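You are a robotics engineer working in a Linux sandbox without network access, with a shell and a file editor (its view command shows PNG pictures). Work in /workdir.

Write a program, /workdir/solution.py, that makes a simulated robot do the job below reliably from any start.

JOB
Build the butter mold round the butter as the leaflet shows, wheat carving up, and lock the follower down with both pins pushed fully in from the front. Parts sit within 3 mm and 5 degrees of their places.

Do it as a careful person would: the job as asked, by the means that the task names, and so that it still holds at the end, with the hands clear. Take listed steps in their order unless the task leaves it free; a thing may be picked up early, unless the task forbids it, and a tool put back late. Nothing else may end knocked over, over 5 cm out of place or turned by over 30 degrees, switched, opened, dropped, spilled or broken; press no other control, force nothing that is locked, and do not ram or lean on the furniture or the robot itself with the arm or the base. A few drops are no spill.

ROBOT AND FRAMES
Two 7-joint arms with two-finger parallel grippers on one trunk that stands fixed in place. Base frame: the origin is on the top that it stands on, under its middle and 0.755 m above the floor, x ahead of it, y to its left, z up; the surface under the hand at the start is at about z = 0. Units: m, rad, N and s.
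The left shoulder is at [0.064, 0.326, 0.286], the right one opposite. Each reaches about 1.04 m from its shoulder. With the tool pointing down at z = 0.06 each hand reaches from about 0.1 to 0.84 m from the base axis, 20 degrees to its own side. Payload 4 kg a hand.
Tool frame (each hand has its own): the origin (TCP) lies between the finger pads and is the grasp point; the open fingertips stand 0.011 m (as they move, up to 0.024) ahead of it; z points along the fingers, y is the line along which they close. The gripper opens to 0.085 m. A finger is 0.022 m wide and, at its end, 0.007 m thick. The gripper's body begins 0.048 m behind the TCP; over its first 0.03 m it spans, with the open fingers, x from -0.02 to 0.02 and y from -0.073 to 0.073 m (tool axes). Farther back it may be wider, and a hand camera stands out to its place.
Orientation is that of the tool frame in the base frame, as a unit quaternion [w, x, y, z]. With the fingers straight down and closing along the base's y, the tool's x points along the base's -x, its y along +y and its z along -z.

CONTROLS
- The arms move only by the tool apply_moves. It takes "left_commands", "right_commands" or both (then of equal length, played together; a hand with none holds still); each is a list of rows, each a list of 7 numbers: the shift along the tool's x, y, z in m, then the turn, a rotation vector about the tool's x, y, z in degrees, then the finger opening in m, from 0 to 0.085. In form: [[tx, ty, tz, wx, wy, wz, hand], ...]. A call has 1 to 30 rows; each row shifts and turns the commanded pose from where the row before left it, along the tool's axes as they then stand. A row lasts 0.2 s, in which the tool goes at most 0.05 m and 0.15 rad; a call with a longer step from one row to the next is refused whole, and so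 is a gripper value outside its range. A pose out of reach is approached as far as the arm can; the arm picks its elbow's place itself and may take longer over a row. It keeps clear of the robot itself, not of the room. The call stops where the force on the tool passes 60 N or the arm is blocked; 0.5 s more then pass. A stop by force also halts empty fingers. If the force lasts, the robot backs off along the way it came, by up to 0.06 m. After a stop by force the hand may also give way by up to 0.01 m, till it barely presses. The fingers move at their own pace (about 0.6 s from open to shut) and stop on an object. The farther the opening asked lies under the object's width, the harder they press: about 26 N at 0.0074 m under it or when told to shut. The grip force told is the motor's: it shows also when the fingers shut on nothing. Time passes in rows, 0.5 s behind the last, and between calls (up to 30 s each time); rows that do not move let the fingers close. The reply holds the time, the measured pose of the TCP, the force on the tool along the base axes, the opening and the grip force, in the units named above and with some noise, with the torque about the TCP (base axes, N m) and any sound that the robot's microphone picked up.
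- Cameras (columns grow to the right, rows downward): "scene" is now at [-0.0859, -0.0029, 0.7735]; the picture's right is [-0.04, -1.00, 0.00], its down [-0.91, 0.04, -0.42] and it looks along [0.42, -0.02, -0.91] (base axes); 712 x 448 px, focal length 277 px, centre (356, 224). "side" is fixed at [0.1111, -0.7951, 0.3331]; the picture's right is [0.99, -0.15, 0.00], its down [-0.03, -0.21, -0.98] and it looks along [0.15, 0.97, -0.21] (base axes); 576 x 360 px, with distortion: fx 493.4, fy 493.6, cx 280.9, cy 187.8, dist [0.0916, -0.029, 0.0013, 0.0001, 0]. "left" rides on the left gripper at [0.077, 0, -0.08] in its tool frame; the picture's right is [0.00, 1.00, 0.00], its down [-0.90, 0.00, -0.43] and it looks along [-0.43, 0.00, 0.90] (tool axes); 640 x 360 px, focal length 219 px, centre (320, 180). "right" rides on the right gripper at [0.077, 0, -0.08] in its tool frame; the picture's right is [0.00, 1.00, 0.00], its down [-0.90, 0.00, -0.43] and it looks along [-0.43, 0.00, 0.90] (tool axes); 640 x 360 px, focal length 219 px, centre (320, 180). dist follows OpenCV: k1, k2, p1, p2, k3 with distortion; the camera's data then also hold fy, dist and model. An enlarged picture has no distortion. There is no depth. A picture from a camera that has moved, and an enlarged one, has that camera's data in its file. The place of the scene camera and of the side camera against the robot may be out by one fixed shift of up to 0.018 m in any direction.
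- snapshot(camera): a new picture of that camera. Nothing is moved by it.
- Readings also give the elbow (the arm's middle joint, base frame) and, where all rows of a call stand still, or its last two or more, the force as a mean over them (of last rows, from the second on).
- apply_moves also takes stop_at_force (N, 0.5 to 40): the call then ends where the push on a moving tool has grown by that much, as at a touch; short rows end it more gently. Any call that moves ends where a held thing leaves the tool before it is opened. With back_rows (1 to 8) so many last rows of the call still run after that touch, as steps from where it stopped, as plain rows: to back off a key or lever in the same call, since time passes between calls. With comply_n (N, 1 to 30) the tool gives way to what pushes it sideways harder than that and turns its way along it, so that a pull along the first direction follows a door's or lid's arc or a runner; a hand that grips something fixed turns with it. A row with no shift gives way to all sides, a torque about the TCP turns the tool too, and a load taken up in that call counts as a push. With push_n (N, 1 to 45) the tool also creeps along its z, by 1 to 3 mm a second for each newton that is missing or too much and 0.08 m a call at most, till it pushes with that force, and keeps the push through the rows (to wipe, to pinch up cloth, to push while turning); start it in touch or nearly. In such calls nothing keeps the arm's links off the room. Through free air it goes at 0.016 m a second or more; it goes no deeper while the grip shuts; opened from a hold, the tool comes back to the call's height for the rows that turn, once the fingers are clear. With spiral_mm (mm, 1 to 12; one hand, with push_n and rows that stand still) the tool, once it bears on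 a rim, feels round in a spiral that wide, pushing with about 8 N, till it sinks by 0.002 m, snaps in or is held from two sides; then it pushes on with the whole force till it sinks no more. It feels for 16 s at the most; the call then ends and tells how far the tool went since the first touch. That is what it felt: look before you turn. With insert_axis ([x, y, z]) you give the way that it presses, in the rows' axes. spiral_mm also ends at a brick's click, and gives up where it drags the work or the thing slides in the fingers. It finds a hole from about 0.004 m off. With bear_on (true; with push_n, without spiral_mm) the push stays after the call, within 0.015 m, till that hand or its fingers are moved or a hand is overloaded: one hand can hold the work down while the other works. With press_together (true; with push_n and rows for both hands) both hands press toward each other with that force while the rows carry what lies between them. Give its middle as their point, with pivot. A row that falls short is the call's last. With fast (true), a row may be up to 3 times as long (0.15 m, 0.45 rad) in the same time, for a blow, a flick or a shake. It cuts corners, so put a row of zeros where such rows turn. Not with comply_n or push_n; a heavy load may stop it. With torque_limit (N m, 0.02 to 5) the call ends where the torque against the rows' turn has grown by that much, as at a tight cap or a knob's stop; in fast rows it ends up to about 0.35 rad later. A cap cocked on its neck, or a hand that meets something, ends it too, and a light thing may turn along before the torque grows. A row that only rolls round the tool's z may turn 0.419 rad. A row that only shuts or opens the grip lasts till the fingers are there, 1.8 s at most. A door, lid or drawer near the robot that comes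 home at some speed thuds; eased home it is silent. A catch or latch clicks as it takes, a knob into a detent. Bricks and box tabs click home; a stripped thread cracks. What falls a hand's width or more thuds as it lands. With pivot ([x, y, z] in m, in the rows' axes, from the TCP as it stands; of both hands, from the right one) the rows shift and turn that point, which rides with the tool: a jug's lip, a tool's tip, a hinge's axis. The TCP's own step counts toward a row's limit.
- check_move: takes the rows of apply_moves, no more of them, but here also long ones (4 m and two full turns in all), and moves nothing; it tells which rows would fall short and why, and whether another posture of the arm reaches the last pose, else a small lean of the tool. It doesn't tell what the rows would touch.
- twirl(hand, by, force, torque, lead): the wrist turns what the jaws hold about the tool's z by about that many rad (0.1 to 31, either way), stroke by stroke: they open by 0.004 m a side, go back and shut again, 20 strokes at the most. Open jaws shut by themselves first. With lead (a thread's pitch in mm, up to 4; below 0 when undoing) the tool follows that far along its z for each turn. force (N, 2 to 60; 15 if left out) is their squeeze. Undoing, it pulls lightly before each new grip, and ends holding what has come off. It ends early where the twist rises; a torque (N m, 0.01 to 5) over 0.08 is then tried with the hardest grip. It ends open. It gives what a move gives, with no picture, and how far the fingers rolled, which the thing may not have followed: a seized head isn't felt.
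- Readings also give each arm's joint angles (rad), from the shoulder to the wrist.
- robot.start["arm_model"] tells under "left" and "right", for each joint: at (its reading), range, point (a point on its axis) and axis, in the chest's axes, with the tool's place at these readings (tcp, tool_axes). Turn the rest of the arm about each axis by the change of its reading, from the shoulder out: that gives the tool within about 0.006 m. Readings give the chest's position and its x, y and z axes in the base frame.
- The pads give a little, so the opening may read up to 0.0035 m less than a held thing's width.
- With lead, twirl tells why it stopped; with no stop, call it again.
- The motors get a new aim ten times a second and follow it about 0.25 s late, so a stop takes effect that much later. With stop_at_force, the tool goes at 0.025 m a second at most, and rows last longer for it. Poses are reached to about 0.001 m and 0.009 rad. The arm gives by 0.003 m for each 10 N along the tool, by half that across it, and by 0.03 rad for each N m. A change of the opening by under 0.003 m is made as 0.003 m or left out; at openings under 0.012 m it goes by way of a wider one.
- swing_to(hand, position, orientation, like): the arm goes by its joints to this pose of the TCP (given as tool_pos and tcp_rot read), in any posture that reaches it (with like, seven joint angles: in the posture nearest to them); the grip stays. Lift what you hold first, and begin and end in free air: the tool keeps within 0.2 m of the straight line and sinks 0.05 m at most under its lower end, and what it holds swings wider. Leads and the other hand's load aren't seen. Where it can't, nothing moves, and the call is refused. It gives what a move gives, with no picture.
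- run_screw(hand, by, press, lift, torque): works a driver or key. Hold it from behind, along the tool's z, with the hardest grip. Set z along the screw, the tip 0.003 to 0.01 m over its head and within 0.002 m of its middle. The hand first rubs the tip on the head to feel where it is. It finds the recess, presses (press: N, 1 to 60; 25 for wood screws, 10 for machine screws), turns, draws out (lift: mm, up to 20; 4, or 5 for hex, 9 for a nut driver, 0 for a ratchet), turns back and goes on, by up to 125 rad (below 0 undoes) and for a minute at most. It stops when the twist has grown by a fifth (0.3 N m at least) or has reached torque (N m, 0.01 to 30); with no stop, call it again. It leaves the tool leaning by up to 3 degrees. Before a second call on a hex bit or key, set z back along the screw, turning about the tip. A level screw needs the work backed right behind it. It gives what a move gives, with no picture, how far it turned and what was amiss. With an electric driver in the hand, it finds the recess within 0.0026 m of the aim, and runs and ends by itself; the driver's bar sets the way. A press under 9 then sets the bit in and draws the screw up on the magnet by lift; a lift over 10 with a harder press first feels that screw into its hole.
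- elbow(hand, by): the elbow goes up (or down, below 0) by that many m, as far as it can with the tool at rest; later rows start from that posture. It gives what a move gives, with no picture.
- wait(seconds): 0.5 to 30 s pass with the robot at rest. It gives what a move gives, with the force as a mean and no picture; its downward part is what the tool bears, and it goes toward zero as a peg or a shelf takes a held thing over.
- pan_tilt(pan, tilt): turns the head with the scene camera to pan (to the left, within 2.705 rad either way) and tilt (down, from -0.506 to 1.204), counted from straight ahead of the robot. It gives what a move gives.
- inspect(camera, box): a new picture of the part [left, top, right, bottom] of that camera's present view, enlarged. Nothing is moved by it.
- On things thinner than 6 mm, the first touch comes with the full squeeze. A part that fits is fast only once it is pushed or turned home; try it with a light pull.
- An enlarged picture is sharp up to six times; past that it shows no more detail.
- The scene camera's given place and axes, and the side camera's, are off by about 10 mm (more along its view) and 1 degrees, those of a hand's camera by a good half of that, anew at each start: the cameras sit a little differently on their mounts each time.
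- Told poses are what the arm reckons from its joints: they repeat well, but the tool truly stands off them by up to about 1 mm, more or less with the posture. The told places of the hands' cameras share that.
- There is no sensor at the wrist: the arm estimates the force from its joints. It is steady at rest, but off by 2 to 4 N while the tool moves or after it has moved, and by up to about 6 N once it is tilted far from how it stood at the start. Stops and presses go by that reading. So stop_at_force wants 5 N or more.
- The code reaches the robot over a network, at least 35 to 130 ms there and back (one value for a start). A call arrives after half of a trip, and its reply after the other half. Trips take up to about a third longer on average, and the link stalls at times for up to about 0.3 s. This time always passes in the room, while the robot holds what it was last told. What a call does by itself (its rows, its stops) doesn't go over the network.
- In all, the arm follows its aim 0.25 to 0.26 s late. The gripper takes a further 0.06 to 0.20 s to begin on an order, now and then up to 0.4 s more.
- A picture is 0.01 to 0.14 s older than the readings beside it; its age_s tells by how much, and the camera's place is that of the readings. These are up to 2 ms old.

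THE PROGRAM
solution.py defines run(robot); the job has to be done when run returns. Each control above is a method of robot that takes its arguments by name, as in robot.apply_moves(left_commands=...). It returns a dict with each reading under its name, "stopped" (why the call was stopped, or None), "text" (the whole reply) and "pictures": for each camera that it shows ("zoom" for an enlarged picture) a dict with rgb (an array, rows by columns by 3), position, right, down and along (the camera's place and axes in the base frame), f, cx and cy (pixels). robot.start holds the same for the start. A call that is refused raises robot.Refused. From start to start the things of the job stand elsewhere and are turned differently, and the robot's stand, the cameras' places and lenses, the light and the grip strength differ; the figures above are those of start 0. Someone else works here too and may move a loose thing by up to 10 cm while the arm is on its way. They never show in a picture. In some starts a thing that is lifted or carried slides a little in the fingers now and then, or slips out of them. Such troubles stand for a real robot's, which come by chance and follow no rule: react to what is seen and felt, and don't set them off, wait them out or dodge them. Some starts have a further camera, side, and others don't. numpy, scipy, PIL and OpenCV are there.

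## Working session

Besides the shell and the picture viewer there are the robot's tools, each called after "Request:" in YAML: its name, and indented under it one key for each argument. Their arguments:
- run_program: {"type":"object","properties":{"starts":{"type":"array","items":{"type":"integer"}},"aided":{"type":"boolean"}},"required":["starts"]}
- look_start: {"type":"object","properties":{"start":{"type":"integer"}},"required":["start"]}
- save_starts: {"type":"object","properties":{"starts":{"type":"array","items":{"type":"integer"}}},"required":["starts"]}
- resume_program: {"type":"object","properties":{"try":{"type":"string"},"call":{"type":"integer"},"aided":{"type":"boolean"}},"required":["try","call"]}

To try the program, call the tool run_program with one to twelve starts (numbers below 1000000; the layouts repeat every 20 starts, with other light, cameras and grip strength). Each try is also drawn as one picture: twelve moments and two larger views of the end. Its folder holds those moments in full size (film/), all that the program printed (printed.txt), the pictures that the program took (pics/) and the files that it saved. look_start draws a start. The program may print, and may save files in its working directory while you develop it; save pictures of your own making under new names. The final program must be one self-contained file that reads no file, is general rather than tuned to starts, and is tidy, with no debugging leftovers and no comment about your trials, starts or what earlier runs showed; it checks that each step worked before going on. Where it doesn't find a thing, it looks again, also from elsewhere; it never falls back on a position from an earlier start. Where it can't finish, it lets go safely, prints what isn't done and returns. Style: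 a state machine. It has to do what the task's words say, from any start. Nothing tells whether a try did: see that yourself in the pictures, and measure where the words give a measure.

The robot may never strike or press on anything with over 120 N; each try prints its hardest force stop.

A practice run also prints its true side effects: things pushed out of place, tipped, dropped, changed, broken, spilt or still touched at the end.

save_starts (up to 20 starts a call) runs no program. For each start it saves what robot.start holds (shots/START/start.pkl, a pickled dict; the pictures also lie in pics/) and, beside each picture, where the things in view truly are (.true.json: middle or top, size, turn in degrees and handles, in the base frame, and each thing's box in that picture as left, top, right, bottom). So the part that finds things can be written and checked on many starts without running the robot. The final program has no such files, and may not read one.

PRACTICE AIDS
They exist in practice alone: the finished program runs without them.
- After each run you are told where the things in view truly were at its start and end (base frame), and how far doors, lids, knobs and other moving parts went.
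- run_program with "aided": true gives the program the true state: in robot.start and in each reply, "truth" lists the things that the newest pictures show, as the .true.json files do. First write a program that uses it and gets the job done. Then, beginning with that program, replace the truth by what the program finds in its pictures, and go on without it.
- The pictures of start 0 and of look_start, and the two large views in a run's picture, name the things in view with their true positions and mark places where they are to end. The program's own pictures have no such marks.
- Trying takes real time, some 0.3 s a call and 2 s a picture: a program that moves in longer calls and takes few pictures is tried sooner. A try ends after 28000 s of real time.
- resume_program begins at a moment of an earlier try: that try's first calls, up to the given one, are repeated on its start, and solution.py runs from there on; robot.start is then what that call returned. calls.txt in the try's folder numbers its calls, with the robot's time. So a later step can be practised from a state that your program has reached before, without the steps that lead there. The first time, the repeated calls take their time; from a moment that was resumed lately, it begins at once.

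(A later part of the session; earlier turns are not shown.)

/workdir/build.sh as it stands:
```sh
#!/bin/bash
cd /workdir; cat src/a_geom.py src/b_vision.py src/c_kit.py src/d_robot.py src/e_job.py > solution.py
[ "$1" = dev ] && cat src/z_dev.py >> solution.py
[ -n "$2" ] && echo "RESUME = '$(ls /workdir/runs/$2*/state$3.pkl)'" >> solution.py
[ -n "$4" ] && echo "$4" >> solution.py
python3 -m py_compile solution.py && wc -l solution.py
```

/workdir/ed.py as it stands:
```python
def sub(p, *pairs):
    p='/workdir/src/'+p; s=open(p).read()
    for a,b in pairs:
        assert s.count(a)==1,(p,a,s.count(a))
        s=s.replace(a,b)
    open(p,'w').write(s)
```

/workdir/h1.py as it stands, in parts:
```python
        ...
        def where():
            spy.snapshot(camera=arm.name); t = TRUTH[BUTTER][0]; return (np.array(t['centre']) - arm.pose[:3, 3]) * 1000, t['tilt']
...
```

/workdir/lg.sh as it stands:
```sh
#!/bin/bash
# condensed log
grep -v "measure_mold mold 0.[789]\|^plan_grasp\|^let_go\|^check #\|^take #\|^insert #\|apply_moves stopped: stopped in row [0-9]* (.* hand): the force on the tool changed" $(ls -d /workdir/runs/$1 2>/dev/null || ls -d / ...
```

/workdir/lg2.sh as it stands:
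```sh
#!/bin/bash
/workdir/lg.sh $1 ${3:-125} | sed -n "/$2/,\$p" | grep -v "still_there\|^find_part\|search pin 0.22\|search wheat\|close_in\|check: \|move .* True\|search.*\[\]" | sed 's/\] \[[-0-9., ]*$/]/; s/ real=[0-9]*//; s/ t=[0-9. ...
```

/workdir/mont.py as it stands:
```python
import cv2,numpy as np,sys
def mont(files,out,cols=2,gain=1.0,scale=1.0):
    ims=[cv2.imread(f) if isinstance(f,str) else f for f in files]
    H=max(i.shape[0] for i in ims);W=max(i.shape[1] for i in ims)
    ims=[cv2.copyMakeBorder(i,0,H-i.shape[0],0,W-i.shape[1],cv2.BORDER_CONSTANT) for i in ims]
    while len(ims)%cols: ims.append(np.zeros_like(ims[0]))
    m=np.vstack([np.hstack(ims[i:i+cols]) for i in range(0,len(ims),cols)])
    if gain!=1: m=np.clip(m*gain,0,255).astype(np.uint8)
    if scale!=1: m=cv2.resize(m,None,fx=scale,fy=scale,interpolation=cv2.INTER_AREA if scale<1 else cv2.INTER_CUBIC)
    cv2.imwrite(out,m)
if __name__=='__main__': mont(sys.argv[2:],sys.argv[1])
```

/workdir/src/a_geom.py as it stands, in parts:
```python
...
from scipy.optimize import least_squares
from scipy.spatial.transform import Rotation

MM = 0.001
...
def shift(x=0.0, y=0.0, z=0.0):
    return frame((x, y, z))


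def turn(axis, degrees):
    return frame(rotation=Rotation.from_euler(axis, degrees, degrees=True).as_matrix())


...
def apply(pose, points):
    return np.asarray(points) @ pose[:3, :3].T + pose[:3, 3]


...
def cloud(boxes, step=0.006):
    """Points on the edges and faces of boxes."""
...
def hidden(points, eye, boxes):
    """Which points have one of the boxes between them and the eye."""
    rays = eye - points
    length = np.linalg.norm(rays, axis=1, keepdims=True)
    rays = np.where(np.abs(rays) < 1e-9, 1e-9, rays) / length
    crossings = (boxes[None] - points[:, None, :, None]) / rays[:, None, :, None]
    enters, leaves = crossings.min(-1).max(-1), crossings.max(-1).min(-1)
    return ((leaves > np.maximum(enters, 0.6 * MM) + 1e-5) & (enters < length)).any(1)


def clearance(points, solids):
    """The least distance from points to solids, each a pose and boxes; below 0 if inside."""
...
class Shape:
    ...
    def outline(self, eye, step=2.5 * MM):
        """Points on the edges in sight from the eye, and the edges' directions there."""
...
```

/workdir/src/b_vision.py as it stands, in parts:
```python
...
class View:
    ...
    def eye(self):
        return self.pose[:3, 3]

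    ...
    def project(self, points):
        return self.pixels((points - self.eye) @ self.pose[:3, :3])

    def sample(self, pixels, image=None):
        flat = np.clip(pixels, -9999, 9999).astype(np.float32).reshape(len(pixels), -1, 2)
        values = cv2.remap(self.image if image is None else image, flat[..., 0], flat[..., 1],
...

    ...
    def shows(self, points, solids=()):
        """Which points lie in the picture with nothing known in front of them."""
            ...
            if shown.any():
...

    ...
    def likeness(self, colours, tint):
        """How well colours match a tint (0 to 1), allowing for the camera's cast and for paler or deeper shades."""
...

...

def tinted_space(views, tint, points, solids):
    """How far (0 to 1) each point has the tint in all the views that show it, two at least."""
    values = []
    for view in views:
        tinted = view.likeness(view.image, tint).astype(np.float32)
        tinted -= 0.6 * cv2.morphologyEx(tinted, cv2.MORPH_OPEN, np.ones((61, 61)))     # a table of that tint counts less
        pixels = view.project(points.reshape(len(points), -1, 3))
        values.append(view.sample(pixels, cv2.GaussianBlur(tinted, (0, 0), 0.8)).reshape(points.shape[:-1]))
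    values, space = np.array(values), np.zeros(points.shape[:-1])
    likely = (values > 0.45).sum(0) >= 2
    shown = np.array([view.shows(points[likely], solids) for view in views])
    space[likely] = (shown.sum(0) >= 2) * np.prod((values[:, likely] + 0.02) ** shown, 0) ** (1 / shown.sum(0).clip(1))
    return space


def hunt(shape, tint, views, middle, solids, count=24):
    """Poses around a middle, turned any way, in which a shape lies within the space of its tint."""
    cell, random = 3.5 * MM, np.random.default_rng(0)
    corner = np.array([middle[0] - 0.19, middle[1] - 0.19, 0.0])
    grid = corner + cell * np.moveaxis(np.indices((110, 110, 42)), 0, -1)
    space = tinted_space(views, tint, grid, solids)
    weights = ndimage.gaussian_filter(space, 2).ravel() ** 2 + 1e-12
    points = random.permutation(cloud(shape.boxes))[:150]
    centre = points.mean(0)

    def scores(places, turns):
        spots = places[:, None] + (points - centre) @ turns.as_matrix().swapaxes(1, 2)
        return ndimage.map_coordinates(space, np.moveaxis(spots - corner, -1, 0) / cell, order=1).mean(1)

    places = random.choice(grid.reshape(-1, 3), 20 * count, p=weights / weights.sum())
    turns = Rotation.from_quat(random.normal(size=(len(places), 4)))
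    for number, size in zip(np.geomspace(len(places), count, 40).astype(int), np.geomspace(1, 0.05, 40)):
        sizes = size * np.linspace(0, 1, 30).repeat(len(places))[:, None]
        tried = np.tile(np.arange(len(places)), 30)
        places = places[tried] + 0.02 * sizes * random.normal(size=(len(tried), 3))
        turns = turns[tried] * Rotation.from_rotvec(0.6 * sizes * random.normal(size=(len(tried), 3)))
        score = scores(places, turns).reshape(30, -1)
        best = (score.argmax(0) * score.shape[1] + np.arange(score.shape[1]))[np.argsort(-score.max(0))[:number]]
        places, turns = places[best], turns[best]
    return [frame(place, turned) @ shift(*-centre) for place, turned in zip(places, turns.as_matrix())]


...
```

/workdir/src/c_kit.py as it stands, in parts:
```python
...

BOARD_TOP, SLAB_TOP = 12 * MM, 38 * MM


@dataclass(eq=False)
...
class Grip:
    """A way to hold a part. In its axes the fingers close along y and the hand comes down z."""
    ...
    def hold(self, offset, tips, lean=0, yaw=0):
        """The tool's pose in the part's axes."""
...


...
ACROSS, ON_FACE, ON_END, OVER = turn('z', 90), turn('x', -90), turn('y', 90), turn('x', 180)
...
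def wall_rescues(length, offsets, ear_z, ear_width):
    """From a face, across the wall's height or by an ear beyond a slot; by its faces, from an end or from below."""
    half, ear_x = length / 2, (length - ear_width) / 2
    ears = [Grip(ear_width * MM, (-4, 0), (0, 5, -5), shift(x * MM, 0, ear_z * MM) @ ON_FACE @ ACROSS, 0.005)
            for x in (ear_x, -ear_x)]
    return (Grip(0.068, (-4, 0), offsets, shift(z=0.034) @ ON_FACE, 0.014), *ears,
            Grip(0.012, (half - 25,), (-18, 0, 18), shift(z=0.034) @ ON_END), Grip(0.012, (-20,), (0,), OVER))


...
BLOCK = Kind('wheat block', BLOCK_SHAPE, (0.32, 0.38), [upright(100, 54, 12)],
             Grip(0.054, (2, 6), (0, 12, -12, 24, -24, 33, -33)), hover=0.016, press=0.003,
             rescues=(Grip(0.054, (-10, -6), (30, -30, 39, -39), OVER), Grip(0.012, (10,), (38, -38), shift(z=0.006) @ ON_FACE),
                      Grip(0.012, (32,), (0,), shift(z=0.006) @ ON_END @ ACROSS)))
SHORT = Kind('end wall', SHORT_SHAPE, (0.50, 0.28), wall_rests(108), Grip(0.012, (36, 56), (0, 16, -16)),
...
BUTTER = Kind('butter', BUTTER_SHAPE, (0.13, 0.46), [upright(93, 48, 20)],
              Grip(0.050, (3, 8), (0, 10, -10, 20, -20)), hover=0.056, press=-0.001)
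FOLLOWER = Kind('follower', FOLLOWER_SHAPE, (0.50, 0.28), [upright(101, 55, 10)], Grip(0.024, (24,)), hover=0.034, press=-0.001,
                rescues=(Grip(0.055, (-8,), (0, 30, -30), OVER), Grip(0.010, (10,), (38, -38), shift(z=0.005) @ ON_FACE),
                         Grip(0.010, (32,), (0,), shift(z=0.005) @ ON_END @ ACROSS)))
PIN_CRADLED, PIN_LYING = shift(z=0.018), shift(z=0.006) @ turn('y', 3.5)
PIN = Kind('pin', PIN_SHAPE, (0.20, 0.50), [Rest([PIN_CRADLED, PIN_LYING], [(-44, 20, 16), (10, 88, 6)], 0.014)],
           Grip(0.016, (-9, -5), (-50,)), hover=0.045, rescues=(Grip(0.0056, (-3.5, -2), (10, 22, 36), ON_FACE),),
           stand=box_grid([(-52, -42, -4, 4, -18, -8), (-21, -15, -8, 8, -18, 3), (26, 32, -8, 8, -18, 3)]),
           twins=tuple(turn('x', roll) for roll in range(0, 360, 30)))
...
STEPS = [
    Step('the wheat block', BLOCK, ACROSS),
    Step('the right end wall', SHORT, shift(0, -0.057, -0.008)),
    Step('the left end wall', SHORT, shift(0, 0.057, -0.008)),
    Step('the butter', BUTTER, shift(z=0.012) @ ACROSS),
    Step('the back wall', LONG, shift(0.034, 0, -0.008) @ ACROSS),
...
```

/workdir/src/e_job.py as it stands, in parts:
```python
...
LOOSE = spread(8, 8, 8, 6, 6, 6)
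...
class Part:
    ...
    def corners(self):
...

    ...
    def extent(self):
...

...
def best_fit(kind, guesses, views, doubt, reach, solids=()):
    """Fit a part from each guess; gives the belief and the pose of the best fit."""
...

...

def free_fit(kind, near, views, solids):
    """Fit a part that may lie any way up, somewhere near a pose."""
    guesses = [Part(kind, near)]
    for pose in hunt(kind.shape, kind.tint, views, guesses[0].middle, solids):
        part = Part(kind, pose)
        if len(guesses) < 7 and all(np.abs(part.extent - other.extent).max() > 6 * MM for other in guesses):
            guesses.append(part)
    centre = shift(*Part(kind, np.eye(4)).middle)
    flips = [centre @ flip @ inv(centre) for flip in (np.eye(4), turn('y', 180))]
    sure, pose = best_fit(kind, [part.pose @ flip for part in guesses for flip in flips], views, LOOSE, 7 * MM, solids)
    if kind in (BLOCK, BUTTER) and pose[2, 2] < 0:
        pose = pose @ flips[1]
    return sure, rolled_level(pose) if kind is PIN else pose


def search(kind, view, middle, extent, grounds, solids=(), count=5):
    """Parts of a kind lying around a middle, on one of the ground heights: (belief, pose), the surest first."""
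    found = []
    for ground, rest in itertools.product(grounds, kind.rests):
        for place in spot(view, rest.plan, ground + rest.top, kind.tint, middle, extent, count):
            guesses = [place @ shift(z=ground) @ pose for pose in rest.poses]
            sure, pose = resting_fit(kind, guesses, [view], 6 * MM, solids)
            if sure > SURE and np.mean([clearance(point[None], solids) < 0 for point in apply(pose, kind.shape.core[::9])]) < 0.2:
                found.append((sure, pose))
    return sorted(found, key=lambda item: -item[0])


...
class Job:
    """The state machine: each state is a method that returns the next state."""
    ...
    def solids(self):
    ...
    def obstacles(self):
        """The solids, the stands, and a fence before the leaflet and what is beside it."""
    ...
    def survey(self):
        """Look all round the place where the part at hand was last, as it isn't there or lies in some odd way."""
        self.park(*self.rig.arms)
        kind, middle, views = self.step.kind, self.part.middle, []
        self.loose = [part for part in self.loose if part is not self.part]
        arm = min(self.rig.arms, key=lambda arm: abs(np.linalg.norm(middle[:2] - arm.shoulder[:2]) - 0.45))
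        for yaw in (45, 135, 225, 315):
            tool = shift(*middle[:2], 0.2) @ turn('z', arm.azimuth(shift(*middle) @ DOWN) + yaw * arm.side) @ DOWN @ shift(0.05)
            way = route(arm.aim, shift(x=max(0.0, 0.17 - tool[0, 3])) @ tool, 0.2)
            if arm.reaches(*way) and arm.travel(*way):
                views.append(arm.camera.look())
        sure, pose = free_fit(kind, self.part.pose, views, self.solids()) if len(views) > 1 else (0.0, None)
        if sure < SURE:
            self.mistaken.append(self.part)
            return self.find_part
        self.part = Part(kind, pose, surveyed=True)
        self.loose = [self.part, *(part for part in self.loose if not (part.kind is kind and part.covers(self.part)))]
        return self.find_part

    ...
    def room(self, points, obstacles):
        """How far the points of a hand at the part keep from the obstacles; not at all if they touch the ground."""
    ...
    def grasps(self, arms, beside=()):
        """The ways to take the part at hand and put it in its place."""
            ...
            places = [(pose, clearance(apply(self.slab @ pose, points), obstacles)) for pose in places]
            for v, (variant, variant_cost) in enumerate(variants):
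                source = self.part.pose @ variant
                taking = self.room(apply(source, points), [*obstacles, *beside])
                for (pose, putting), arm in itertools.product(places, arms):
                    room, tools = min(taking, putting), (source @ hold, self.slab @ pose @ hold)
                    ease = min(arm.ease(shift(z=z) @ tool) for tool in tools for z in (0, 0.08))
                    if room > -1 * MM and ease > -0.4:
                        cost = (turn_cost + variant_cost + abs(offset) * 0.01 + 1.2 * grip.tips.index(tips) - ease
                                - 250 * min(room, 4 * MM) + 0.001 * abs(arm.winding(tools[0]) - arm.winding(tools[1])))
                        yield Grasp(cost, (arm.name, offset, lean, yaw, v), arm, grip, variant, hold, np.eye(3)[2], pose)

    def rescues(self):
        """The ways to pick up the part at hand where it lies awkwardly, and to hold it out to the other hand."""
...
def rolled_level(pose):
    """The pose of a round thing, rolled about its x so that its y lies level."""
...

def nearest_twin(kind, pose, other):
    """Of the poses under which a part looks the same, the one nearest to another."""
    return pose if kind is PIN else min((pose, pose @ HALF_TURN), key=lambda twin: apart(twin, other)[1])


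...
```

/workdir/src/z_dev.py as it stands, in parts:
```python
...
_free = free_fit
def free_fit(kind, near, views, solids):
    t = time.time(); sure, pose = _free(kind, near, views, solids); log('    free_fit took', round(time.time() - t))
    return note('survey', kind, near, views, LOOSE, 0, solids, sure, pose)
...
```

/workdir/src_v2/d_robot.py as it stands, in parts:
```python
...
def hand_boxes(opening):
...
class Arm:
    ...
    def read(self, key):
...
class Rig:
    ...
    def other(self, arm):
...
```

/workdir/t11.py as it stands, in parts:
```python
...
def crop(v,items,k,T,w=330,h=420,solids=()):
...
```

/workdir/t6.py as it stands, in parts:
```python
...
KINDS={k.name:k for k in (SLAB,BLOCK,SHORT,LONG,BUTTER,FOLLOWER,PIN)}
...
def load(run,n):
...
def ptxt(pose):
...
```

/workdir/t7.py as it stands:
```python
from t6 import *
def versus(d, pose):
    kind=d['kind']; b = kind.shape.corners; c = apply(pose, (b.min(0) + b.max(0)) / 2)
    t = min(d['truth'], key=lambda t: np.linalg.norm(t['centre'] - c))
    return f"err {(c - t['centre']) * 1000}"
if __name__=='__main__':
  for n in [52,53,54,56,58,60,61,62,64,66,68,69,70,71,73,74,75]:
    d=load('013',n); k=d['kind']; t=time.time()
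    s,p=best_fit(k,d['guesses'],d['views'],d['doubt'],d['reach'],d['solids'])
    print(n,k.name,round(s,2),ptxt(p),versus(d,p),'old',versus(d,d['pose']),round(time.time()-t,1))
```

Request:
resume_program:
  try: "031_start18"
  call: 318
  aided: true

```text
start 18: the program ran to its end; ended at 1941 s after 295 calls; force stops 0; side effects: none; picture: runs/032_start18/film.png
truly, at the start (base frame, m): carved wheat block middle [0.173, 0.254, 0.018], turned -132.0 degrees; short end wall middle [0.305, 0.265, 0.046], turned 0.0 degrees; long side wall middle [0.28, -0.235, 0.046], turned -90.0 degrees; locking pin middle [0.186, -0.19, 0.03], turned -90.0 degrees; short end wall middle [0.305, 0.2, 0.046], turned 0.0 degrees; long side wall middle [0.345, -0.235, 0.046], turned -90.0 degrees; locking pin middle [0.186, -0.265, 0.03], turned -90.0 degrees; worked butter middle [0.352, 0.009, 0.023], turned 102.0 degrees; follower middle [0.25, 0.135, 0.039], turned 0.0 degrees; dinner candle middle [0.625, 0.379, 0.238], turned 93.0 degrees; leaflet middle [0.615, 0.05, 0.133], turned -90.0 degrees; dinner candle middle [0.618, 0.515, 0.238], turned 92.0 degrees; candlestick middle [0.625, 0.378, 0.07], turned -91.0 degrees; butter making board middle [0.25, -0.02, 0.017], turned -90.0 degrees; soapstone slab middle [0.215, -0.02, 0.028], turned -90.0 degrees
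truly, at the end (base frame, m): carved wheat block middle [0.215, -0.02, 0.044], turned -90.0 degrees; short end wall middle [0.216, 0.037, 0.064], turned 0.0 degrees; long side wall middle [0.249, -0.021, 0.064], turned -90.0 degrees; locking pin middle [0.186, -0.19, 0.03], turned -90.0 degrees; short end wall middle [0.216, -0.077, 0.064], turned 0.0 degrees; long side wall middle [0.181, -0.02, 0.064], turned -90.0 degrees; locking pin middle [0.186, -0.265, 0.03], turned -90.0 degrees; worked butter middle [0.215, -0.02, 0.061], turned 90.0 degrees; follower middle [0.261, 0.107, 0.068], turned 89.0 degrees; dinner candle middle [0.618, 0.515, 0.238], turned 92.0 degrees; dinner candle middle [0.625, 0.379, 0.238], turned 93.0 degrees; salt shaker middle [0.53, -0.687, 0.06], turned -101.0 degrees; serving turntable middle [0.574, -0.587, 0.022], turned to -0.0 degrees (shut 0.0, open 360.0); candlestick middle [0.618, 0.513, 0.07], turned -92.0 degrees
truly, parts that move: serving turntable turns from 0 (shut) to 360 (open) degrees: -0 at the start, -0 to -0 on the way, -0 at the end
Stopped: the follower could not be put in. Not done: the follower, the left pin, the right pin
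{'find_part': 10, 'approach': 8, 'carry': 0, 'dropped': 0, 'put_back': 0, 'push_pin': 0, 'hand_over': 0, 'survey': 10} 1580
```

```bash
cd /workdir && ./lg.sh 032 130 | grep -v "^the \|^left\|^right\|^scene" | head -40
```

```text
survey #292 t=641.9 real=1 
 move right False off [-0.7 -0.2 2.4] 0.5 [0.5, 0.3, 0.0] [-0.972, 0.225, -0.126, 1.669, -0.314, 1.702, -0.628]
 move right False off [-1.7 -0.4 -2.7] 0.7 [0.9, -0.8, 0.5] [0.36, 0.668, -1.37, 1.901, 0.703, 1.194, 1.515]
 free_fit took 38
 [1] survey follower 0.38 [0.36, 0.36, 0.5, 0.35] [398. 104.9 47.2] [-92.9 -19.6 43.1] err [145.9 49.5 -59.3] ( 42.0 tilt 0)
find_part #308 t=670.2 real=57 the follower 
 search follower 0.22 []
 search follower 0.22 [(0.79, 260, 69, 42), (0.69, 284, 78, 0), (0.61, 283, 76, 0), (0.57, 261, 67, 0)]
approach #311 t=703.9 real=92 ('right', 0, -35, 0, 1) 
 [2] approach follower 0.17 [256. 69.4 43.6] [41.2 0. 0.] err [22. 6.4 -54.4] ( 42.0 tilt 0)
 search follower 0.03 []
survey #313 t=721.2 real=96 
 free_fit took 40
 [3] survey follower 0.34 [0.32, 0.34, 0.39, 0.34] [415.3 188.6 48.] [-118.5 20.9 121.9] err [163.6 141. -90.3] ( 42.0 tilt 0)
find_part #328 t=747.8 real=152 the follower 
 swing right [1.311, -0.695, 1.524, 1.703, 0.145, 1.621, -1.354] -> [-0.588, 0.223, 0.344, 1.686, -0.365, 1.733, -0.525]
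 search follower 0.22 []
 search follower 0.22 [(0.78, 261, 70, 41), (0.62, 282, 78, -1), (0.59, 283, 76, 1), (0.57, 262, 67, 0)]
 search follower 0.22 [(0.74, 267, 63, -3), (0.7, 262, 71, 41), (0.69, 285, 79, 0), (0.66, 261, 67, -1)]
 search follower 0.22 []
 search follower 0.22 [(0.6, 172, 97, -6), (0.6, 208, 94, -1), (0.59, 181, 94, 7), (0.58, 194, 84, 35)]
survey #339 t=839.9 real=239 
 free_fit took 37
 [4] survey follower 0.34 [0.37, 0.3, 0.0, 0.36] [351.1 213.1 105.8] [-96. 8.5 107.7] err [91.6 154. -27.3] ( 42.0 tilt 0)
find_part #352 t=861.2 real=290 the follower 
 search follower 0.22 []
 search follower 0.22 [(0.76, 261, 69, 41), (0.68, 285, 78, 0), (0.6, 261, 67, 0), (0.6, 283, 76, 1)]
 search follower 0.22 [(0.71, 285, 79, 0), (0.69, 262, 71, 42), (0.68, 269, 63, -2), (0.64, 283, 77, 0)]
 search follower 0.22 []
 search follower 0.22 [(0.59, 195, 85, 35), (0.59, 208, 95, -1), (0.58, 182, 92, 10), (0.58, 179, 93, 6)]
approach #363 t=950.3 real=377 ('right', 0, 0, 0, 1) 
 [5] approach follower 0.04 [193.2 86. 31.7] [45. 0. 0.] err [-40.8 23. -66.3] ( 42.0 tilt 0)
 search follower 0.03 []
survey #365 t=955.5 real=381 
 free_fit took 44
 [6] survey follower 0.33 [0.26, 0.35, 0.0, 0.35] [361.2 221. 91.6] [-104.4 -11.2 104.3] err [101.5 163.2 -40.] ( 42.0 tilt 0)
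find_part #380 t=983.9 real=442 the follower 
 swing right [1.775, -0.248, 2.574, 1.693, -0.227, 1.677, -0.689] -> [-0.578, 0.225, 0.354, 1.682, -0.365, 1.735, -0.527]
 search follower 0.22 []
 search follower 0.22 [(0.74, 261, 70, 41), (0.62, 282, 78, 0), (0.59, 283, 76, 1), (0.58, 270, 64, 0)]
```

```bash
cd /workdir && cat > t17.py <<'EOF'
from t6 import *
d=load(sys.argv[1],int(sys.argv[2])); k=d['kind']; ims=[]
for v in d['views'][:2]:
    t=v.likeness(v.image,k.tint).astype(np.float32); t-=0.6*cv2.morphologyEx(t,cv2.MORPH_OPEN,np.ones((61,61)))
    ims.append(np.hstack([np.clip(v.raw[...,::-1]*1.3,0,255).astype(np.uint8),cv2.cvtColor((t*255).astype(np.uint8),cv2.COLOR_GRAY2BGR)]))
cv2.imwrite('v/a.png',np.vstack(ims))
EOF
python3 t17.py 032 1
```

```text
(no output)
```

View /workdir/v/a.png

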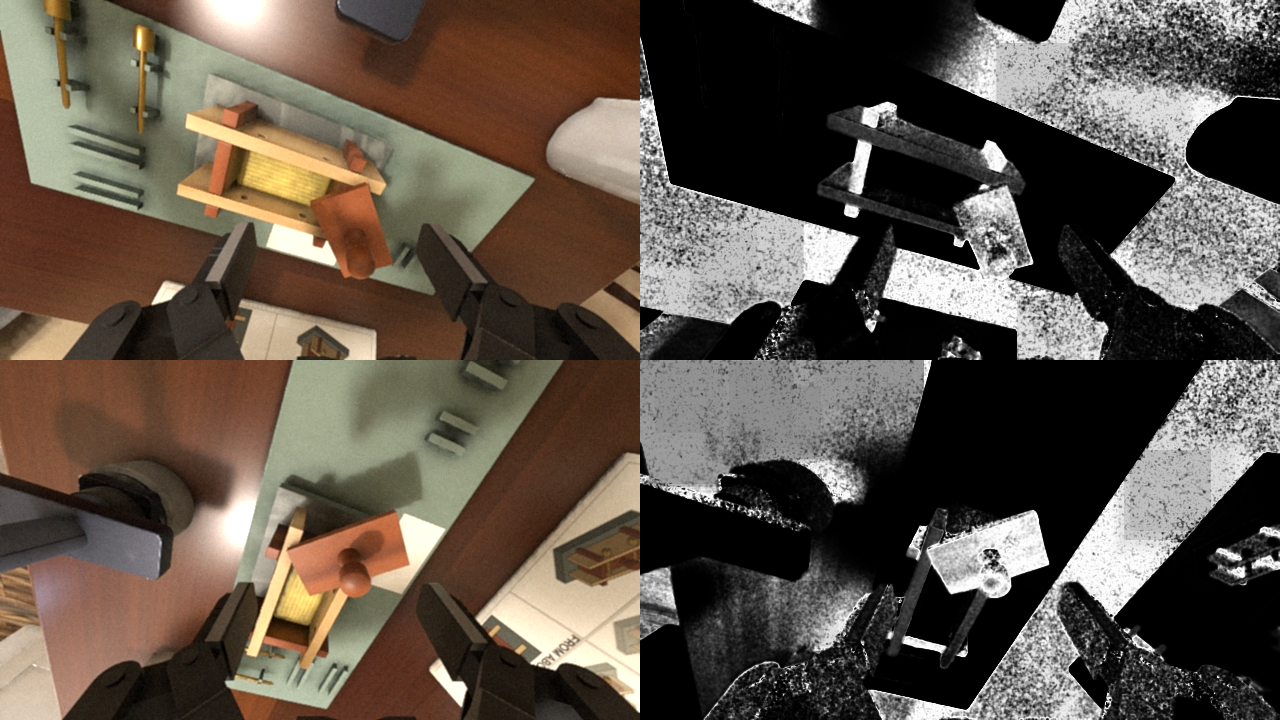

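```bash
cd /workdir && python3 - <<'EOF'
s=open('src/b_vision.py').read()
a=s.index('def tinted_space('); b=s.index('def hunt(')
s=s[:a]+'''def tinted_space(views, tint, grid, solids):
    """How far (0 to 1) each point of a grid has the tint in all the views that show it, two at least."""
    tinted = [cv2.GaussianBlur(view.likeness(view.image, tint).astype(np.float32), (0, 0), 0.8) for view in views]
    values = np.array([view.sample(view.project(grid), image)[..., 0] for view, image in zip(views, tinted)])
    ground = ndimage.gaussian_filter(np.median(values[..., 0], axis=0), 2)
    table = ndimage.grey_opening(ground, size=25) > 0.25        # where the table has that tint, nothing stands out
    likely = ((values > 0.3).sum(0) >= 2) & ~table[..., None]
    shown = np.array([view.shows(grid[likely], solids) for view in views])
    space = np.zeros(grid.shape[:-1])
    space[likely] = (shown.sum(0) >= 2) * np.prod((values[:, likely] + 0.02) ** shown, 0) ** (1 / shown.sum(0).clip(1))
    return space


'''+s[b:]
open('src/b_vision.py','w').write(s)
EOF
cat > t18.py <<'EOF'
from t6 import *
from t11 import crop
ims=[]
for a in sys.argv[1:]:
    r,n=a.split(':'); d=load(r,int(n)); k=d['kind']; t=time.time()
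    h=hunt(k.shape,k.tint,d['views'],Part(k,d['guesses']).middle,d['solids']); t1=time.time()-t
    s,p=free_fit(k,d['guesses'],d['views'],d['solids'])
    tr=min(d['truth'],key=lambda u:np.linalg.norm(u['centre']-Part(k,p).middle))
    print(a,k.name,round(t1),round(time.time()-t-t1),'hunt',(Part(k,h[0]).middle*1000).round(),'fit',round(s,2),(Part(k,p).middle*1000).round(),'true',np.array(tr['centre'])*1000,tr['tilt'],ptxt(p).split('] ')[1])
    ims.append(crop(d['views'][0],[(k.shape,p),(k.shape,h[0])],2,Part(k,p).middle,w=160,h=140))
while len(ims)%4: ims.append(ims[0]*0)
cv2.imwrite('v/a.png',np.vstack([np.hstack(ims[i:i+4]) for i in range(0,len(ims),4)]))
EOF
grep "\] survey" runs/032*/log.txt | cut -c1-14 | tr '\n' ' '; python3 t18.py 032:1 032:3 032:4 032:6
```

```text
    [1] survey     [3] survey     [4] survey     [6] survey     [8] survey     [10] surve     [12] surve     [14] surve     [16] surve     [18] surve 032:1 follower 31 35 hunt [392. 180.  54.] fit 0.34 [384. 187.  55.] true [234.  63. 125.] 0 [-19.93  59.34 -37.74]
032:3 follower 25 28 hunt [229.  63.  83.] fit 0.82 [233.  63.  81.] true [234.  63. 125.] 0 [-137.82   -0.15 -179.85]
032:4 follower 26 28 hunt [328. 230. 110.] fit 0.31 [330. 231. 108.] true [234.  63. 125.] 0 [  90.48   -4.9  -136.92]
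032:6 follower 29 34 hunt [350. 230. 101.] fit 0.34 [326. 235.  78.] true [234.  63. 125.] 0 [-116.54  -21.66  -46.74]
```

```bash
cd /workdir && cat > t19.py <<'EOF'
from t6 import *
ims=[]
for a in sys.argv[1:]:
    r,n=a.split(':'); d=load(r,int(n)); k=d['kind']; m=Part(k,d['guesses']).middle
    grid=np.array([m[0]-.19,m[1]-.19,0])+3.5*MM*np.moveaxis(np.indices((110,110,42)),0,-1)
    t=time.time(); sp=tinted_space(d['views'],k.tint,grid,d['solids']); print(time.time()-t,(sp>0).sum())
    im=np.hstack([sp.max(2),sp.max(1)[:,::-1]])[::-1,::-1]; ims.append(cv2.resize((im.clip(0,1)*255).astype(np.uint8),None,fx=2,fy=2,interpolation=0))
cv2.imwrite('v/a.png',np.hstack(ims))
EOF
python3 t19.py 032:1 032:3 032:4 032:6; nproc
```

```text
29.338860034942627 171236
23.602991580963135 134163
25.71120285987854 140269
28.864565134048462 165797
2
```

View /workdir/v/a.png

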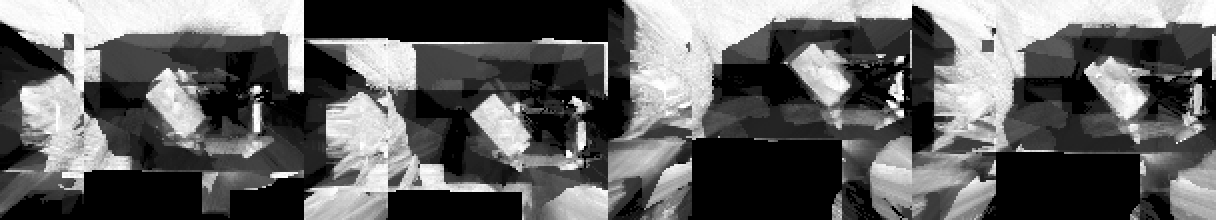

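```bash
cd /workdir && python3 - <<'EOF'
from ed import sub
s=open('src/b_vision.py').read()
a=s.index('def tinted_space('); b=s.index('    weights = ndimage.gaussian_filter(space')
s=s[:a]+'''def tinted_space(views, tint, grid, solids):
    """How far (0 to 1) each point of a grid has the tint in all the views that show it, two at least."""
    tinted = [cv2.GaussianBlur(view.likeness(view.image, tint).astype(np.float32), (0, 0), 0.8) for view in views]
    values = np.array([view.sample(view.project(grid), image)[..., 0] for view, image in zip(views, tinted)])
    likely = (values > 0.3).sum(0) >= 2
    shown = np.array([view.shows(grid[likely], solids) for view in views])
    space = np.zeros(grid.shape[:-1])
    space[likely] = (shown.sum(0) >= 2) * np.prod((values[:, likely] + 0.02) ** shown, 0) ** (1 / shown.sum(0).clip(1))
    return space


def hunt(shape, tint, views, corner, size, solids, count=40):
    """Poses in a box, turned any way, in which a shape lies within the space of its tint; the best first."""
    cell, random = 3 * MM, np.random.default_rng(0)
    grid = corner + cell * np.moveaxis(np.indices((size / cell).astype(int)), 0, -1)
    space = tinted_space(views, tint, grid, solids)
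'''+s[b:]
open('src/b_vision.py','w').write(s)
sub('b_vision.py',("/ cell, order=1).mean(1)","/ cell, order=1, cval=0.3).mean(1)"),("20 * count, p=","12 * count, p="),
("for number, size in zip(","for number, stride in zip("),("sizes = size * np.linspace","strides = stride * np.linspace"),("0.02 * sizes *","0.02 * strides *"),("0.6 * sizes *","0.6 * strides *"))
sub('a_geom.py',('''    rays = eye - points
    length = np.linalg.norm(rays, axis=1, keepdims=True)
    rays = np.where(np.abs(rays) < 1e-9, 1e-9, rays) / length
    crossings = (boxes[None] - points[:, None, :, None]) / rays[:, None, :, None]
    enters, leaves = crossings.min(-1).max(-1), crossings.max(-1).min(-1)
    return ((leaves > np.maximum(enters, 0.6 * MM) + 1e-5) & (enters < length)).any(1)
''','''    rays = (eye - points).T
    length = np.linalg.norm(rays, axis=0)
    rays = np.where(np.abs(rays) < 1e-9, 1e-9, rays) / length
    behind = np.ones(len(points), bool)
    for some in (np.stack([boxes[..., 0].min(0), boxes[..., 1].max(0)], -1)[None], boxes):      # their hull first
        low, high = (some.T[..., None] - points.T[:, None, behind]) / rays[:, None, behind]
        enters, leaves = np.minimum(low, high).max(0), np.maximum(low, high).min(0)
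        behind[behind] = ((leaves > np.maximum(enters, 0.6 * MM) + 1e-5) & (enters < length[behind])).any(0)
    return behind
'''),('from scipy.spatial.transform','from scipy.spatial.distance import cdist\nfrom scipy.spatial.transform'))
s=open('src/e_job.py').read()
a=s.index('def free_fit('); b=s.index('def search(')
s=s[:a]+'''def free_fit(kind, near, views, slab, solids):
    """Fit a part that may lie any way up, at a pose or somewhere over the board near it."""
    def evidence(found):
        return found[0] * sum(len(view.outline(kind.shape, found[1], solids)[0]) for view in views) ** 0.5

    guesses, board = [Part(kind, near)], BOARD_SPACE + [*slab[:2, 3], 0]
    middle = np.clip(guesses[0].middle, *board)
    low, high = np.clip([middle - 0.2, middle + 0.2], *board)
    for pose in hunt(kind.shape, kind.tint, views, low, high - low, solids):
        part = Part(kind, pose)
        if len(guesses) < 8 and all(cdist(part.corners, other.corners).min(1).max() > 9 * MM for other in guesses):
            guesses.append(part)
    sure, pose = max((best_fit(kind, [part.pose], views, LOOSE, 7 * MM, solids) for part in guesses), key=evidence)
    if kind in (BLOCK, BUTTER) and pose[2, 2] < 0:
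        pose = pose @ shift(z=kind.shape.corners[:, 2].max()) @ OVER
    return sure, rolled_level(pose) if kind is PIN else pose


'''+s[b:]
open('src/e_job.py','w').write(s)
sub('e_job.py',("free_fit(kind, self.part.pose, views, self.solids())","free_fit(kind, self.part.pose, views, self.slab, self.solids())"))
sub('c_kit.py',("BOARD_TOP, SLAB_TOP = 12 * MM, 38 * MM\n","BOARD_TOP, SLAB_TOP = 12 * MM, 38 * MM\nBOARD_SPACE = np.array([[-0.09, -0.32, BOARD_TOP], [0.16, 0.32, 0.16]])     # over the board, around the slab\n"))
sub('z_dev.py',("def free_fit(kind, near, views, solids):","def free_fit(kind, near, views, slab, solids):"),("_free(kind, near, views, solids)","_free(kind, near, views, slab, solids)"))
s=open('t18.py').read()
s=s.replace("h=hunt(k.shape,k.tint,d['views'],Part(k,d['guesses']).middle,d['solids']); t1=time.time()-t","t1=0").replace("d['views'],d['solids'])\n","d['views'],d['solids'][0][0],d['solids']); h=H[0]\n").replace("ims=[]\n","ims=[]; H=[0]; _h=hunt\ndef hunt(*a): H[0]=_h(*a); return H[0]\nfree_fit.__globals__['hunt']=hunt\n")
open('t18.py','w').write(s)
EOF
python3 t18.py 032:1 032:3 032:4 032:6 032:12 032:18
```

```text
032:1 follower 0 5 hunt [230.  64.  82.] fit 0.76 [233.  64. 125.] true [234.  63. 125.] 0 [42.08  0.1   0.21]
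032:3 follower 0 6 hunt [230.  64.  84.] fit 0.8 [233.  63. 125.] true [234.  63. 125.] 0 [-137.81   -0.21    0.07]
032:4 follower 0 6 hunt [333. 237. 111.] fit 0.31 [333. 236. 104.] true [234.  63. 125.] 0 [63.62 38.57 16.35]
032:6 follower 0 6 hunt [341. 224.  91.] fit 0.36 [340. 228.  85.] true [234.  63. 125.] 0 [-92.7   -5.02  87.99]
032:12 follower 0 3 hunt [ 119. -213.  107.] fit 0.3 [ 293. -390.   33.] true [261. 107.  68.] 72 [ 88.38   5.53 -14.83]
032:18 follower 0 4 hunt [283. 208. 128.] fit 0.33 [44. 57. 23.] true [261. 107.  68.] 72 [161.42  -9.08  -6.42]
```

```bash
cd /workdir && python3 - <<'EOF'
from ed import sub
s=open('src/b_vision.py').read()
a=s.index('def tinted_space('); b=s.index('    weights = ndimage.gaussian_filter(space')
s=s[:a]+'''def tinted_space(views, tint, grid, board, solids):
    """How far (0 to 1) each point of a grid has the tint in all the views that show it, two at least.

    Beyond the board's corners a tint counts for less, as the table may have it too.
    """
    values = []
    for view in views:
        limit = cv2.fillConvexPoly(np.full(view.image.shape[:2], 0.4), view.project(board).astype(np.int32), 1.0)
        tinted = np.minimum(view.likeness(view.image, tint), limit).astype(np.float32)
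        values.append(view.sample(view.project(grid), cv2.GaussianBlur(tinted, (0, 0), 0.8))[..., 0])
    values, space = np.array(values), np.zeros(grid.shape[:-1])
    likely = (values > 0.25).sum(0) >= 2
    shown = np.array([view.shows(grid[likely], solids) for view in views])
    space[likely] = (shown.sum(0) >= 2) * np.prod((values[:, likely] + 0.02) ** shown, 0) ** (1 / shown.sum(0).clip(1))
    return space


def hunt(shape, tint, views, middle, board, solids, count=40):
    """Poses around a middle, turned any way, in which a shape lies within the space of its tint; the best first."""
    cell, corner, random = 3 * MM, np.array([middle[0] - 0.19, middle[1] - 0.19, 0]), np.random.default_rng(0)
    grid = corner + cell * np.moveaxis(np.indices((128, 128, 52)), 0, -1)
    space = tinted_space(views, tint, grid, board, solids)
'''+s[b:]
open('src/b_vision.py','w').write(s)
sub('b_vision.py',(", cval=0.3",""),("ndimage.gaussian_filter(space, 2).ravel() ** 2 + 1e-12","ndimage.gaussian_filter(np.maximum(space - 0.45, 0), 2).ravel() ** 2 + 1e-12"))
sub('e_job.py',('''    guesses, board = [Part(kind, near)], BOARD_SPACE + [*slab[:2, 3], 0]
    middle = np.clip(guesses[0].middle, *board)
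    low, high = np.clip([middle - 0.2, middle + 0.2], *board)
    for pose in hunt(kind.shape, kind.tint, views, low, high - low, solids):''','''    guesses = [Part(kind, near)]
    for pose in hunt(kind.shape, kind.tint, views, guesses[0].middle, apply(slab, BOARD_CORNERS), solids):'''),("at a pose or somewhere over the board near it","at a pose or somewhere near it"))
sub('c_kit.py',("BOARD_SPACE = np.array([[-0.09, -0.32, BOARD_TOP], [0.16, 0.32, 0.16]])     # over the board, around the slab\n",
"BOARD_CORNERS = np.array([(-90, -320, -26), (160, -320, -26), (160, 320, -26), (-90, 320, -26)]) * MM     # from the slab's top\n"))
EOF
python3 t18.py 032:1 032:3 032:4 032:6 032:8 032:10 032:14 032:16
```

```text
032:1 follower 0 9 hunt [230.  64.  82.] fit 0.78 [233.  64.  81.] true [234.  63. 125.] 0 [-137.9    -0.17 -179.94]
032:3 follower 0 9 hunt [229.  62.  82.] fit 0.82 [233.  63.  81.] true [234.  63. 125.] 0 [-137.81   -0.15 -179.84]
032:4 follower 0 9 hunt [234.  62.  86.] fit 0.79 [233.  64. 125.] true [234.  63. 125.] 0 [-137.71    0.01   -0.07]
032:6 follower 0 9 hunt [230.  61.  83.] fit 0.79 [233.  64. 125.] true [234.  63. 125.] 0 [42.15 -0.05 -0.01]
032:8 follower 0 9 hunt [232.  63.  86.] fit 0.79 [233.  63.  81.] true [234.  63. 125.] 0 [ 42.07   0.13 179.86]
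032:10 follower 0 8 hunt [258. 103.  61.] fit 0.77 [259. 102.  61.] true [261. 107.  68.] 72 [88.11 72.36 -0.52]
032:14 follower 0 9 hunt [259. 101.  62.] fit 0.83 [259. 102.  61.] true [261. 107.  68.] 72 [-90.73 -72.38  -1.31]
032:16 follower 0 8 hunt [254. 101.  63.] fit 0.79 [260. 102.  61.] true [261. 107.  68.] 72 [-92.22 -72.59   0.32]
```

```bash
cd /workdir && python3 - <<'EOF'
from ed import sub
sub('e_job.py',('''        if len(guesses) < 8 and all(cdist(part.corners, other.corners).min(1).max() > 9 * MM for other in guesses):
            guesses.append(part)
''','''        if len(guesses) < 9 and all(cdist(part.corners, other.corners).min(1).max() > 9 * MM for other in guesses):
            guesses += [part, Part(kind, flipped(kind, pose))]
'''),("        pose = pose @ shift(z=kind.shape.corners[:, 2].max()) @ OVER\n","        pose = flipped(kind, pose)\n"),
('''def nearest_twin(''','''def flipped(kind, pose):
    """The pose turned upside down, end over end, with the body of the part staying in its place."""
    return pose @ shift(z=10 * MM if kind is FOLLOWER else Part(kind, np.eye(4)).extent[:, 2].sum()) @ turn('y', 180)


def nearest_twin('''))
EOF
python3 t18.py 032:1 032:3 032:8; ./build.sh dev 031_start18 291 "UNTIL = 7; LOST = [(256,109,60), (FOLLOWER,(250,135))]"; grep -n "^find_part" runs/031_start18/log.txt | tail -2
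```

```text
032:1 follower 0 9 hunt [230.  64.  82.] fit 0.76 [233.  64. 125.] true [234.  63. 125.] 0 [42.08  0.09  0.24]
032:3 follower 0 9 hunt [229.  62.  82.] fit 0.8 [233.  63. 125.] true [234.  63. 125.] 0 [42.18  0.2  -0.1 ]
032:8 follower 0 9 hunt [232.  63.  86.] fit 0.8 [233.  63. 125.] true [234.  63. 125.] 0 [-137.95   -0.16    0.07]
1728 solution.py
281:find_part #371 t=1101.6 real=1552 the follower   
290:find_part #377 t=1148.3 real=1619 the follower   
```

```bash
cd /workdir && ./build.sh dev 031_start18 291 "Job.TRIES = 3; UNTIL = 7; LOST = [(256,109,60), (FOLLOWER,(250,135))]"
```

```text
1728 solution.py
```

Request:
resume_program:
  try: "031_start18"
  call: 377
  aided: true

```text
start 18: the program ran to its end; ended at 1342 s after 77 calls; force stops 0; side effects: none; picture: runs/033_start18/film.png
truly, at the start (base frame, m): carved wheat block middle [0.173, 0.254, 0.018], turned -132.0 degrees; short end wall middle [0.305, 0.265, 0.046], turned 0.0 degrees; long side wall middle [0.28, -0.235, 0.046], turned -90.0 degrees; locking pin middle [0.186, -0.19, 0.03], turned -90.0 degrees; short end wall middle [0.305, 0.2, 0.046], turned 0.0 degrees; long side wall middle [0.345, -0.235, 0.046], turned -90.0 degrees; locking pin middle [0.186, -0.265, 0.03], turned -90.0 degrees; worked butter middle [0.352, 0.009, 0.023], turned 102.0 degrees; follower middle [0.25, 0.135, 0.039], turned 0.0 degrees; dinner candle middle [0.625, 0.379, 0.238], turned 93.0 degrees; leaflet middle [0.615, 0.05, 0.133], turned -90.0 degrees; dinner candle middle [0.618, 0.515, 0.238], turned 92.0 degrees; candlestick middle [0.625, 0.378, 0.07], turned -91.0 degrees; butter making board middle [0.25, -0.02, 0.017], turned -90.0 degrees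; soapstone slab middle [0.215, -0.02, 0.028], turned -90.0 degrees
truly, at the end (base frame, m): carved wheat block middle [0.215, -0.02, 0.044], turned -90.0 degrees; short end wall middle [0.215, 0.037, 0.064], turned 0.0 degrees; long side wall middle [0.249, -0.021, 0.064], turned -90.0 degrees; locking pin middle [0.186, -0.19, 0.03], turned -90.0 degrees; short end wall middle [0.215, -0.077, 0.064], turned 0.0 degrees; long side wall middle [0.181, -0.02, 0.064], turned -90.0 degrees; locking pin middle [0.186, -0.265, 0.03], turned -90.0 degrees; worked butter middle [0.215, -0.02, 0.061], turned 90.0 degrees; follower middle [0.256, 0.109, 0.068], turned 96.0 degrees; dinner candle middle [0.618, 0.515, 0.238], turned 92.0 degrees; dinner candle middle [0.625, 0.379, 0.238], turned 93.0 degrees; salt shaker middle [0.53, -0.687, 0.06], turned -101.0 degrees; serving turntable middle [0.574, -0.587, 0.022], turned to -0.0 degrees (shut 0.0, open 360.0); candlestick middle [0.618, 0.513, 0.07], turned -92.0 degrees
truly, parts that move: serving turntable turns from 0 (shut) to 360 (open) degrees: -0 at the start, -0 to -0 on the way, -0 at the end
Stopped: the follower could not be put in. Not done: the follower, the left pin, the right pin
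{'find_part': 4, 'approach': 1, 'carry': 0, 'dropped': 0, 'put_back': 0, 'push_pin': 0, 'hand_over': 0, 'survey': 2} 208
```

```bash
cd /workdir && ./lg2.sh 033 survey | grep -v "^the \|^left\|^right\|^scene" | head -30
```

```text
survey #292 
 move right False off [-2. -1.8 -1.3] 0.5 [0.4, -0.8, 0.9] [-0.969, 0.232, -0.115, 1.674, -0.312, 1.7, -0.62]
 free_fit took 9
 [1] survey follower 0.83 [0.86, 0.77, 0.71, 0.81] [257.1 84.2 59.4] [-84.6 -72. -0.6] err [-1. 0.8 -0.3] ( 96.0 tilt 72)
 search follower 0.22 [(0.52, 524, -48, 41)]
 move left False off [-2.1 -0.5 -0.5] 0.3 [-0.2, 0.7, 0.0] [0.405, 0.267, -0.576, 1.831, 0.166, 1.091, -1.042]
 search follower 0.22 [(0.54, 83, 29, -4)]
approach #328 ('left', 0, 0, 90, 0) 
 [2] approach follower 0.24 [82.4 28.8 -7.3] [81.4 -0.6 10.2] err [-169. -81.2 -48.7] ( 96.0 tilt 72)
survey #330 
 free_fit took 8
 [3] survey follower 0.76 [0.8, 0.77, 0.73, 0.76] [257.4 84.2 59.3] [-85.4 -72. 0.2] err [-0.8 0.8 -0.3] ( 96.0 tilt 72)
 swing right [1.307, -0.602, 1.63, 1.7, 0.077, 1.616, -1.239] -> [-0.565, 0.225, 0.374, 1.682, -0.368, 1.738, -0.517]
 search follower 0.22 [(0.51, 524, -48, 40)]
 search follower 0.22 [(0.64, 253, 113, 11), (0.6, 255, 98, 41), (0.55, 256, 85, 37), (0.53, 251, 149, -2)]
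```

```bash
cd /workdir && cat > t20.py <<'EOF'
from t6 import *
import types
def mkjob(run,n):
    st=pickle.load(open(f'runs/{run}/state{n}.pkl','rb')); job=Job(types.SimpleNamespace(start=st['start']))
    job.slab=st['slab']; job.placed={STEPS[k]:v for k,v in st['placed'].items()}; job.step=next(s for s in STEPS if s not in job.placed)
    job.loose=[Part(KINDS[k],p) for k,p in st['loose'] if KINDS[k] is not job.step.kind]; job.stands=st.get('stands',[]); return job
def rooms(job):
    kind=job.step.kind; out=[]
    for g,grip in enumerate(kind.rescues):
        hand=cloud(hand_boxes(grip.opening),0.008); best=[]
        for o,t,l,y,(v,V) in itertools.product(grip.offsets,grip.tips,(0,20,-20,45,-45),(0,180),enumerate(kind.twins)):
            tool=job.part.pose@V@grip.hold(o,t,l,y)
            if tool[2,2]<-0.65: P=apply(tool,hand); best.append((round(min(job.room(P,job.obstacles()),clearance(P,[job.part.solid]))*1000,1),round(clearance(P,[job.part.solid])*1000,1),o,t,l,y,v))
        print(g,[tuple(map(float,b)) for b in sorted(best)[::-1][:3]])
def plan(job):
    t=time.time(); G=sorted([*job.grasps(job.rig.arms),*job.rescues()],key=lambda g:g.cost); print(len(G),round(time.time()-t),[(round(float(g.cost),1),g.name) for g in G[:5]])
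if __name__=='__main__':
    job=mkjob(sys.argv[1],sys.argv[2]); job.part=Part(job.step.kind,load(sys.argv[3],int(sys.argv[4]))['pose'],True); rooms(job); plan(job)
EOF
python3 t20.py 031_start18 291 033 1
```

```text
0 []
1 [(-2.4, 5.0, -38.0, 10.0, -45.0, 180.0, 1.0), (-2.4, 5.0, -38.0, 10.0, -45.0, 0.0, 1.0), (-54.6, 5.0, 38.0, 10.0, 45.0, 180.0, 0.0)]
2 [(-4.6, 5.0, 0.0, 32.0, 20.0, 180.0, 0.0), (-4.6, 5.0, 0.0, 32.0, 20.0, 0.0, 0.0), (-5.1, 5.0, 0.0, 32.0, -20.0, 180.0, 0.0)]
8 0 [(-0.2, ('left', 0, 20, 0, 1)), (-0.1, ('right', 0, -20, 0, 1)), (-0.1, ('right', 0, 20, 0, 0)), (-0.0, ('left', 0, 20, 0, 1)), (0.0, ('right', 0, -20, 0, 1))]
```

```bash
cd /workdir && python3 - <<'EOF'
from ed import sub
sub('c_kit.py',("""Grip(0.010, (10,), (38, -38), shift(z=0.005) @ ON_FACE),
                         Grip(0.010, (32,), (0,), shift(z=0.005) @ ON_END @ ACROSS)))""","""Grip(0.010, (10, 17), (38, -38), shift(z=0.005) @ ON_FACE),
                         Grip(0.010, (32, 40), (0, 20, -20), shift(z=0.005) @ ON_END @ ACROSS)))"""),
("""Grip(0.012, (10,), (38, -38), shift(z=0.006) @ ON_FACE),
                      Grip(0.012, (32,), (0,), shift(z=0.006) @ ON_END @ ACROSS)))""","""Grip(0.012, (10, 17), (38, -38), shift(z=0.006) @ ON_FACE),
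                      Grip(0.012, (32, 40), (0, 20, -20), shift(z=0.006) @ ON_END @ ACROSS)))"""),
("Grip(0.012, (half - 25,), (-18, 0, 18), shift(z=0.034) @ ON_END), Grip(0.012, (-20,), (0,), OVER))","Grip(0.012, (half - 25, half - 12), (-18, 0, 18), shift(z=0.034) @ ON_END), Grip(0.012, (-20, -12), (0, 18, -18), OVER))"))
sub('e_job.py',("""1.2 * grip.tips.index(tips) - ease
                                - 250""","""1.2 * grip.tips.index(tips) - ease
                                + 3 * (1 - self.part.pose[2, 2]) - 250"""))
EOF
python3 t20.py 031_start18 291 033 1; grep "check:" runs/033*/log.txt | cut -c1-120| head -3;  ./build.sh dev 031_start18 291 "Job.TRIES = 3; UNTIL = 7; LOST = [(256,109,60), (FOLLOWER,(250,135))]"
```

```text
0 []
1 [(0.8, 5.0, -38.0, 17.0, -45.0, 180.0, 1.0), (0.8, 5.0, -38.0, 17.0, -45.0, 0.0, 1.0), (-2.4, 5.0, -38.0, 10.0, -45.0, 180.0, 1.0)]
2 [(5.0, 5.0, 20.0, 40.0, 20.0, 180.0, 0.0), (5.0, 5.0, 20.0, 40.0, 20.0, 0.0, 0.0), (5.0, 5.0, 20.0, 40.0, 0.0, 180.0, 0.0)]
56 0 [(1.5, ('left', 20, 2)), (1.5, ('right', 20, 2)), (1.6, ('right', 20, 2)), (1.8, ('left', 0, 20, 0, 1)), (1.9, ('right', 0, 20, 0, 0))]
    check: left: row 4, 5, 6, 7, 8, 9, 10, 11, 12 (row 4: joint 4 at its end (1 is at the shoulder); short by 0.025 m an
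    check: right: row 2, 3, 4, 5, 6, 7 (row 2: joint 6 at its end (1 is at the shoulder); short by 0.097 m and 0.209 rad
    check: right: row 4, 5, 6, 7, 8, 9, 10 (row 4: joint 6 at its end (1 is at the shoulder); short by 0.061 m and 0.279
1728 solution.py
```

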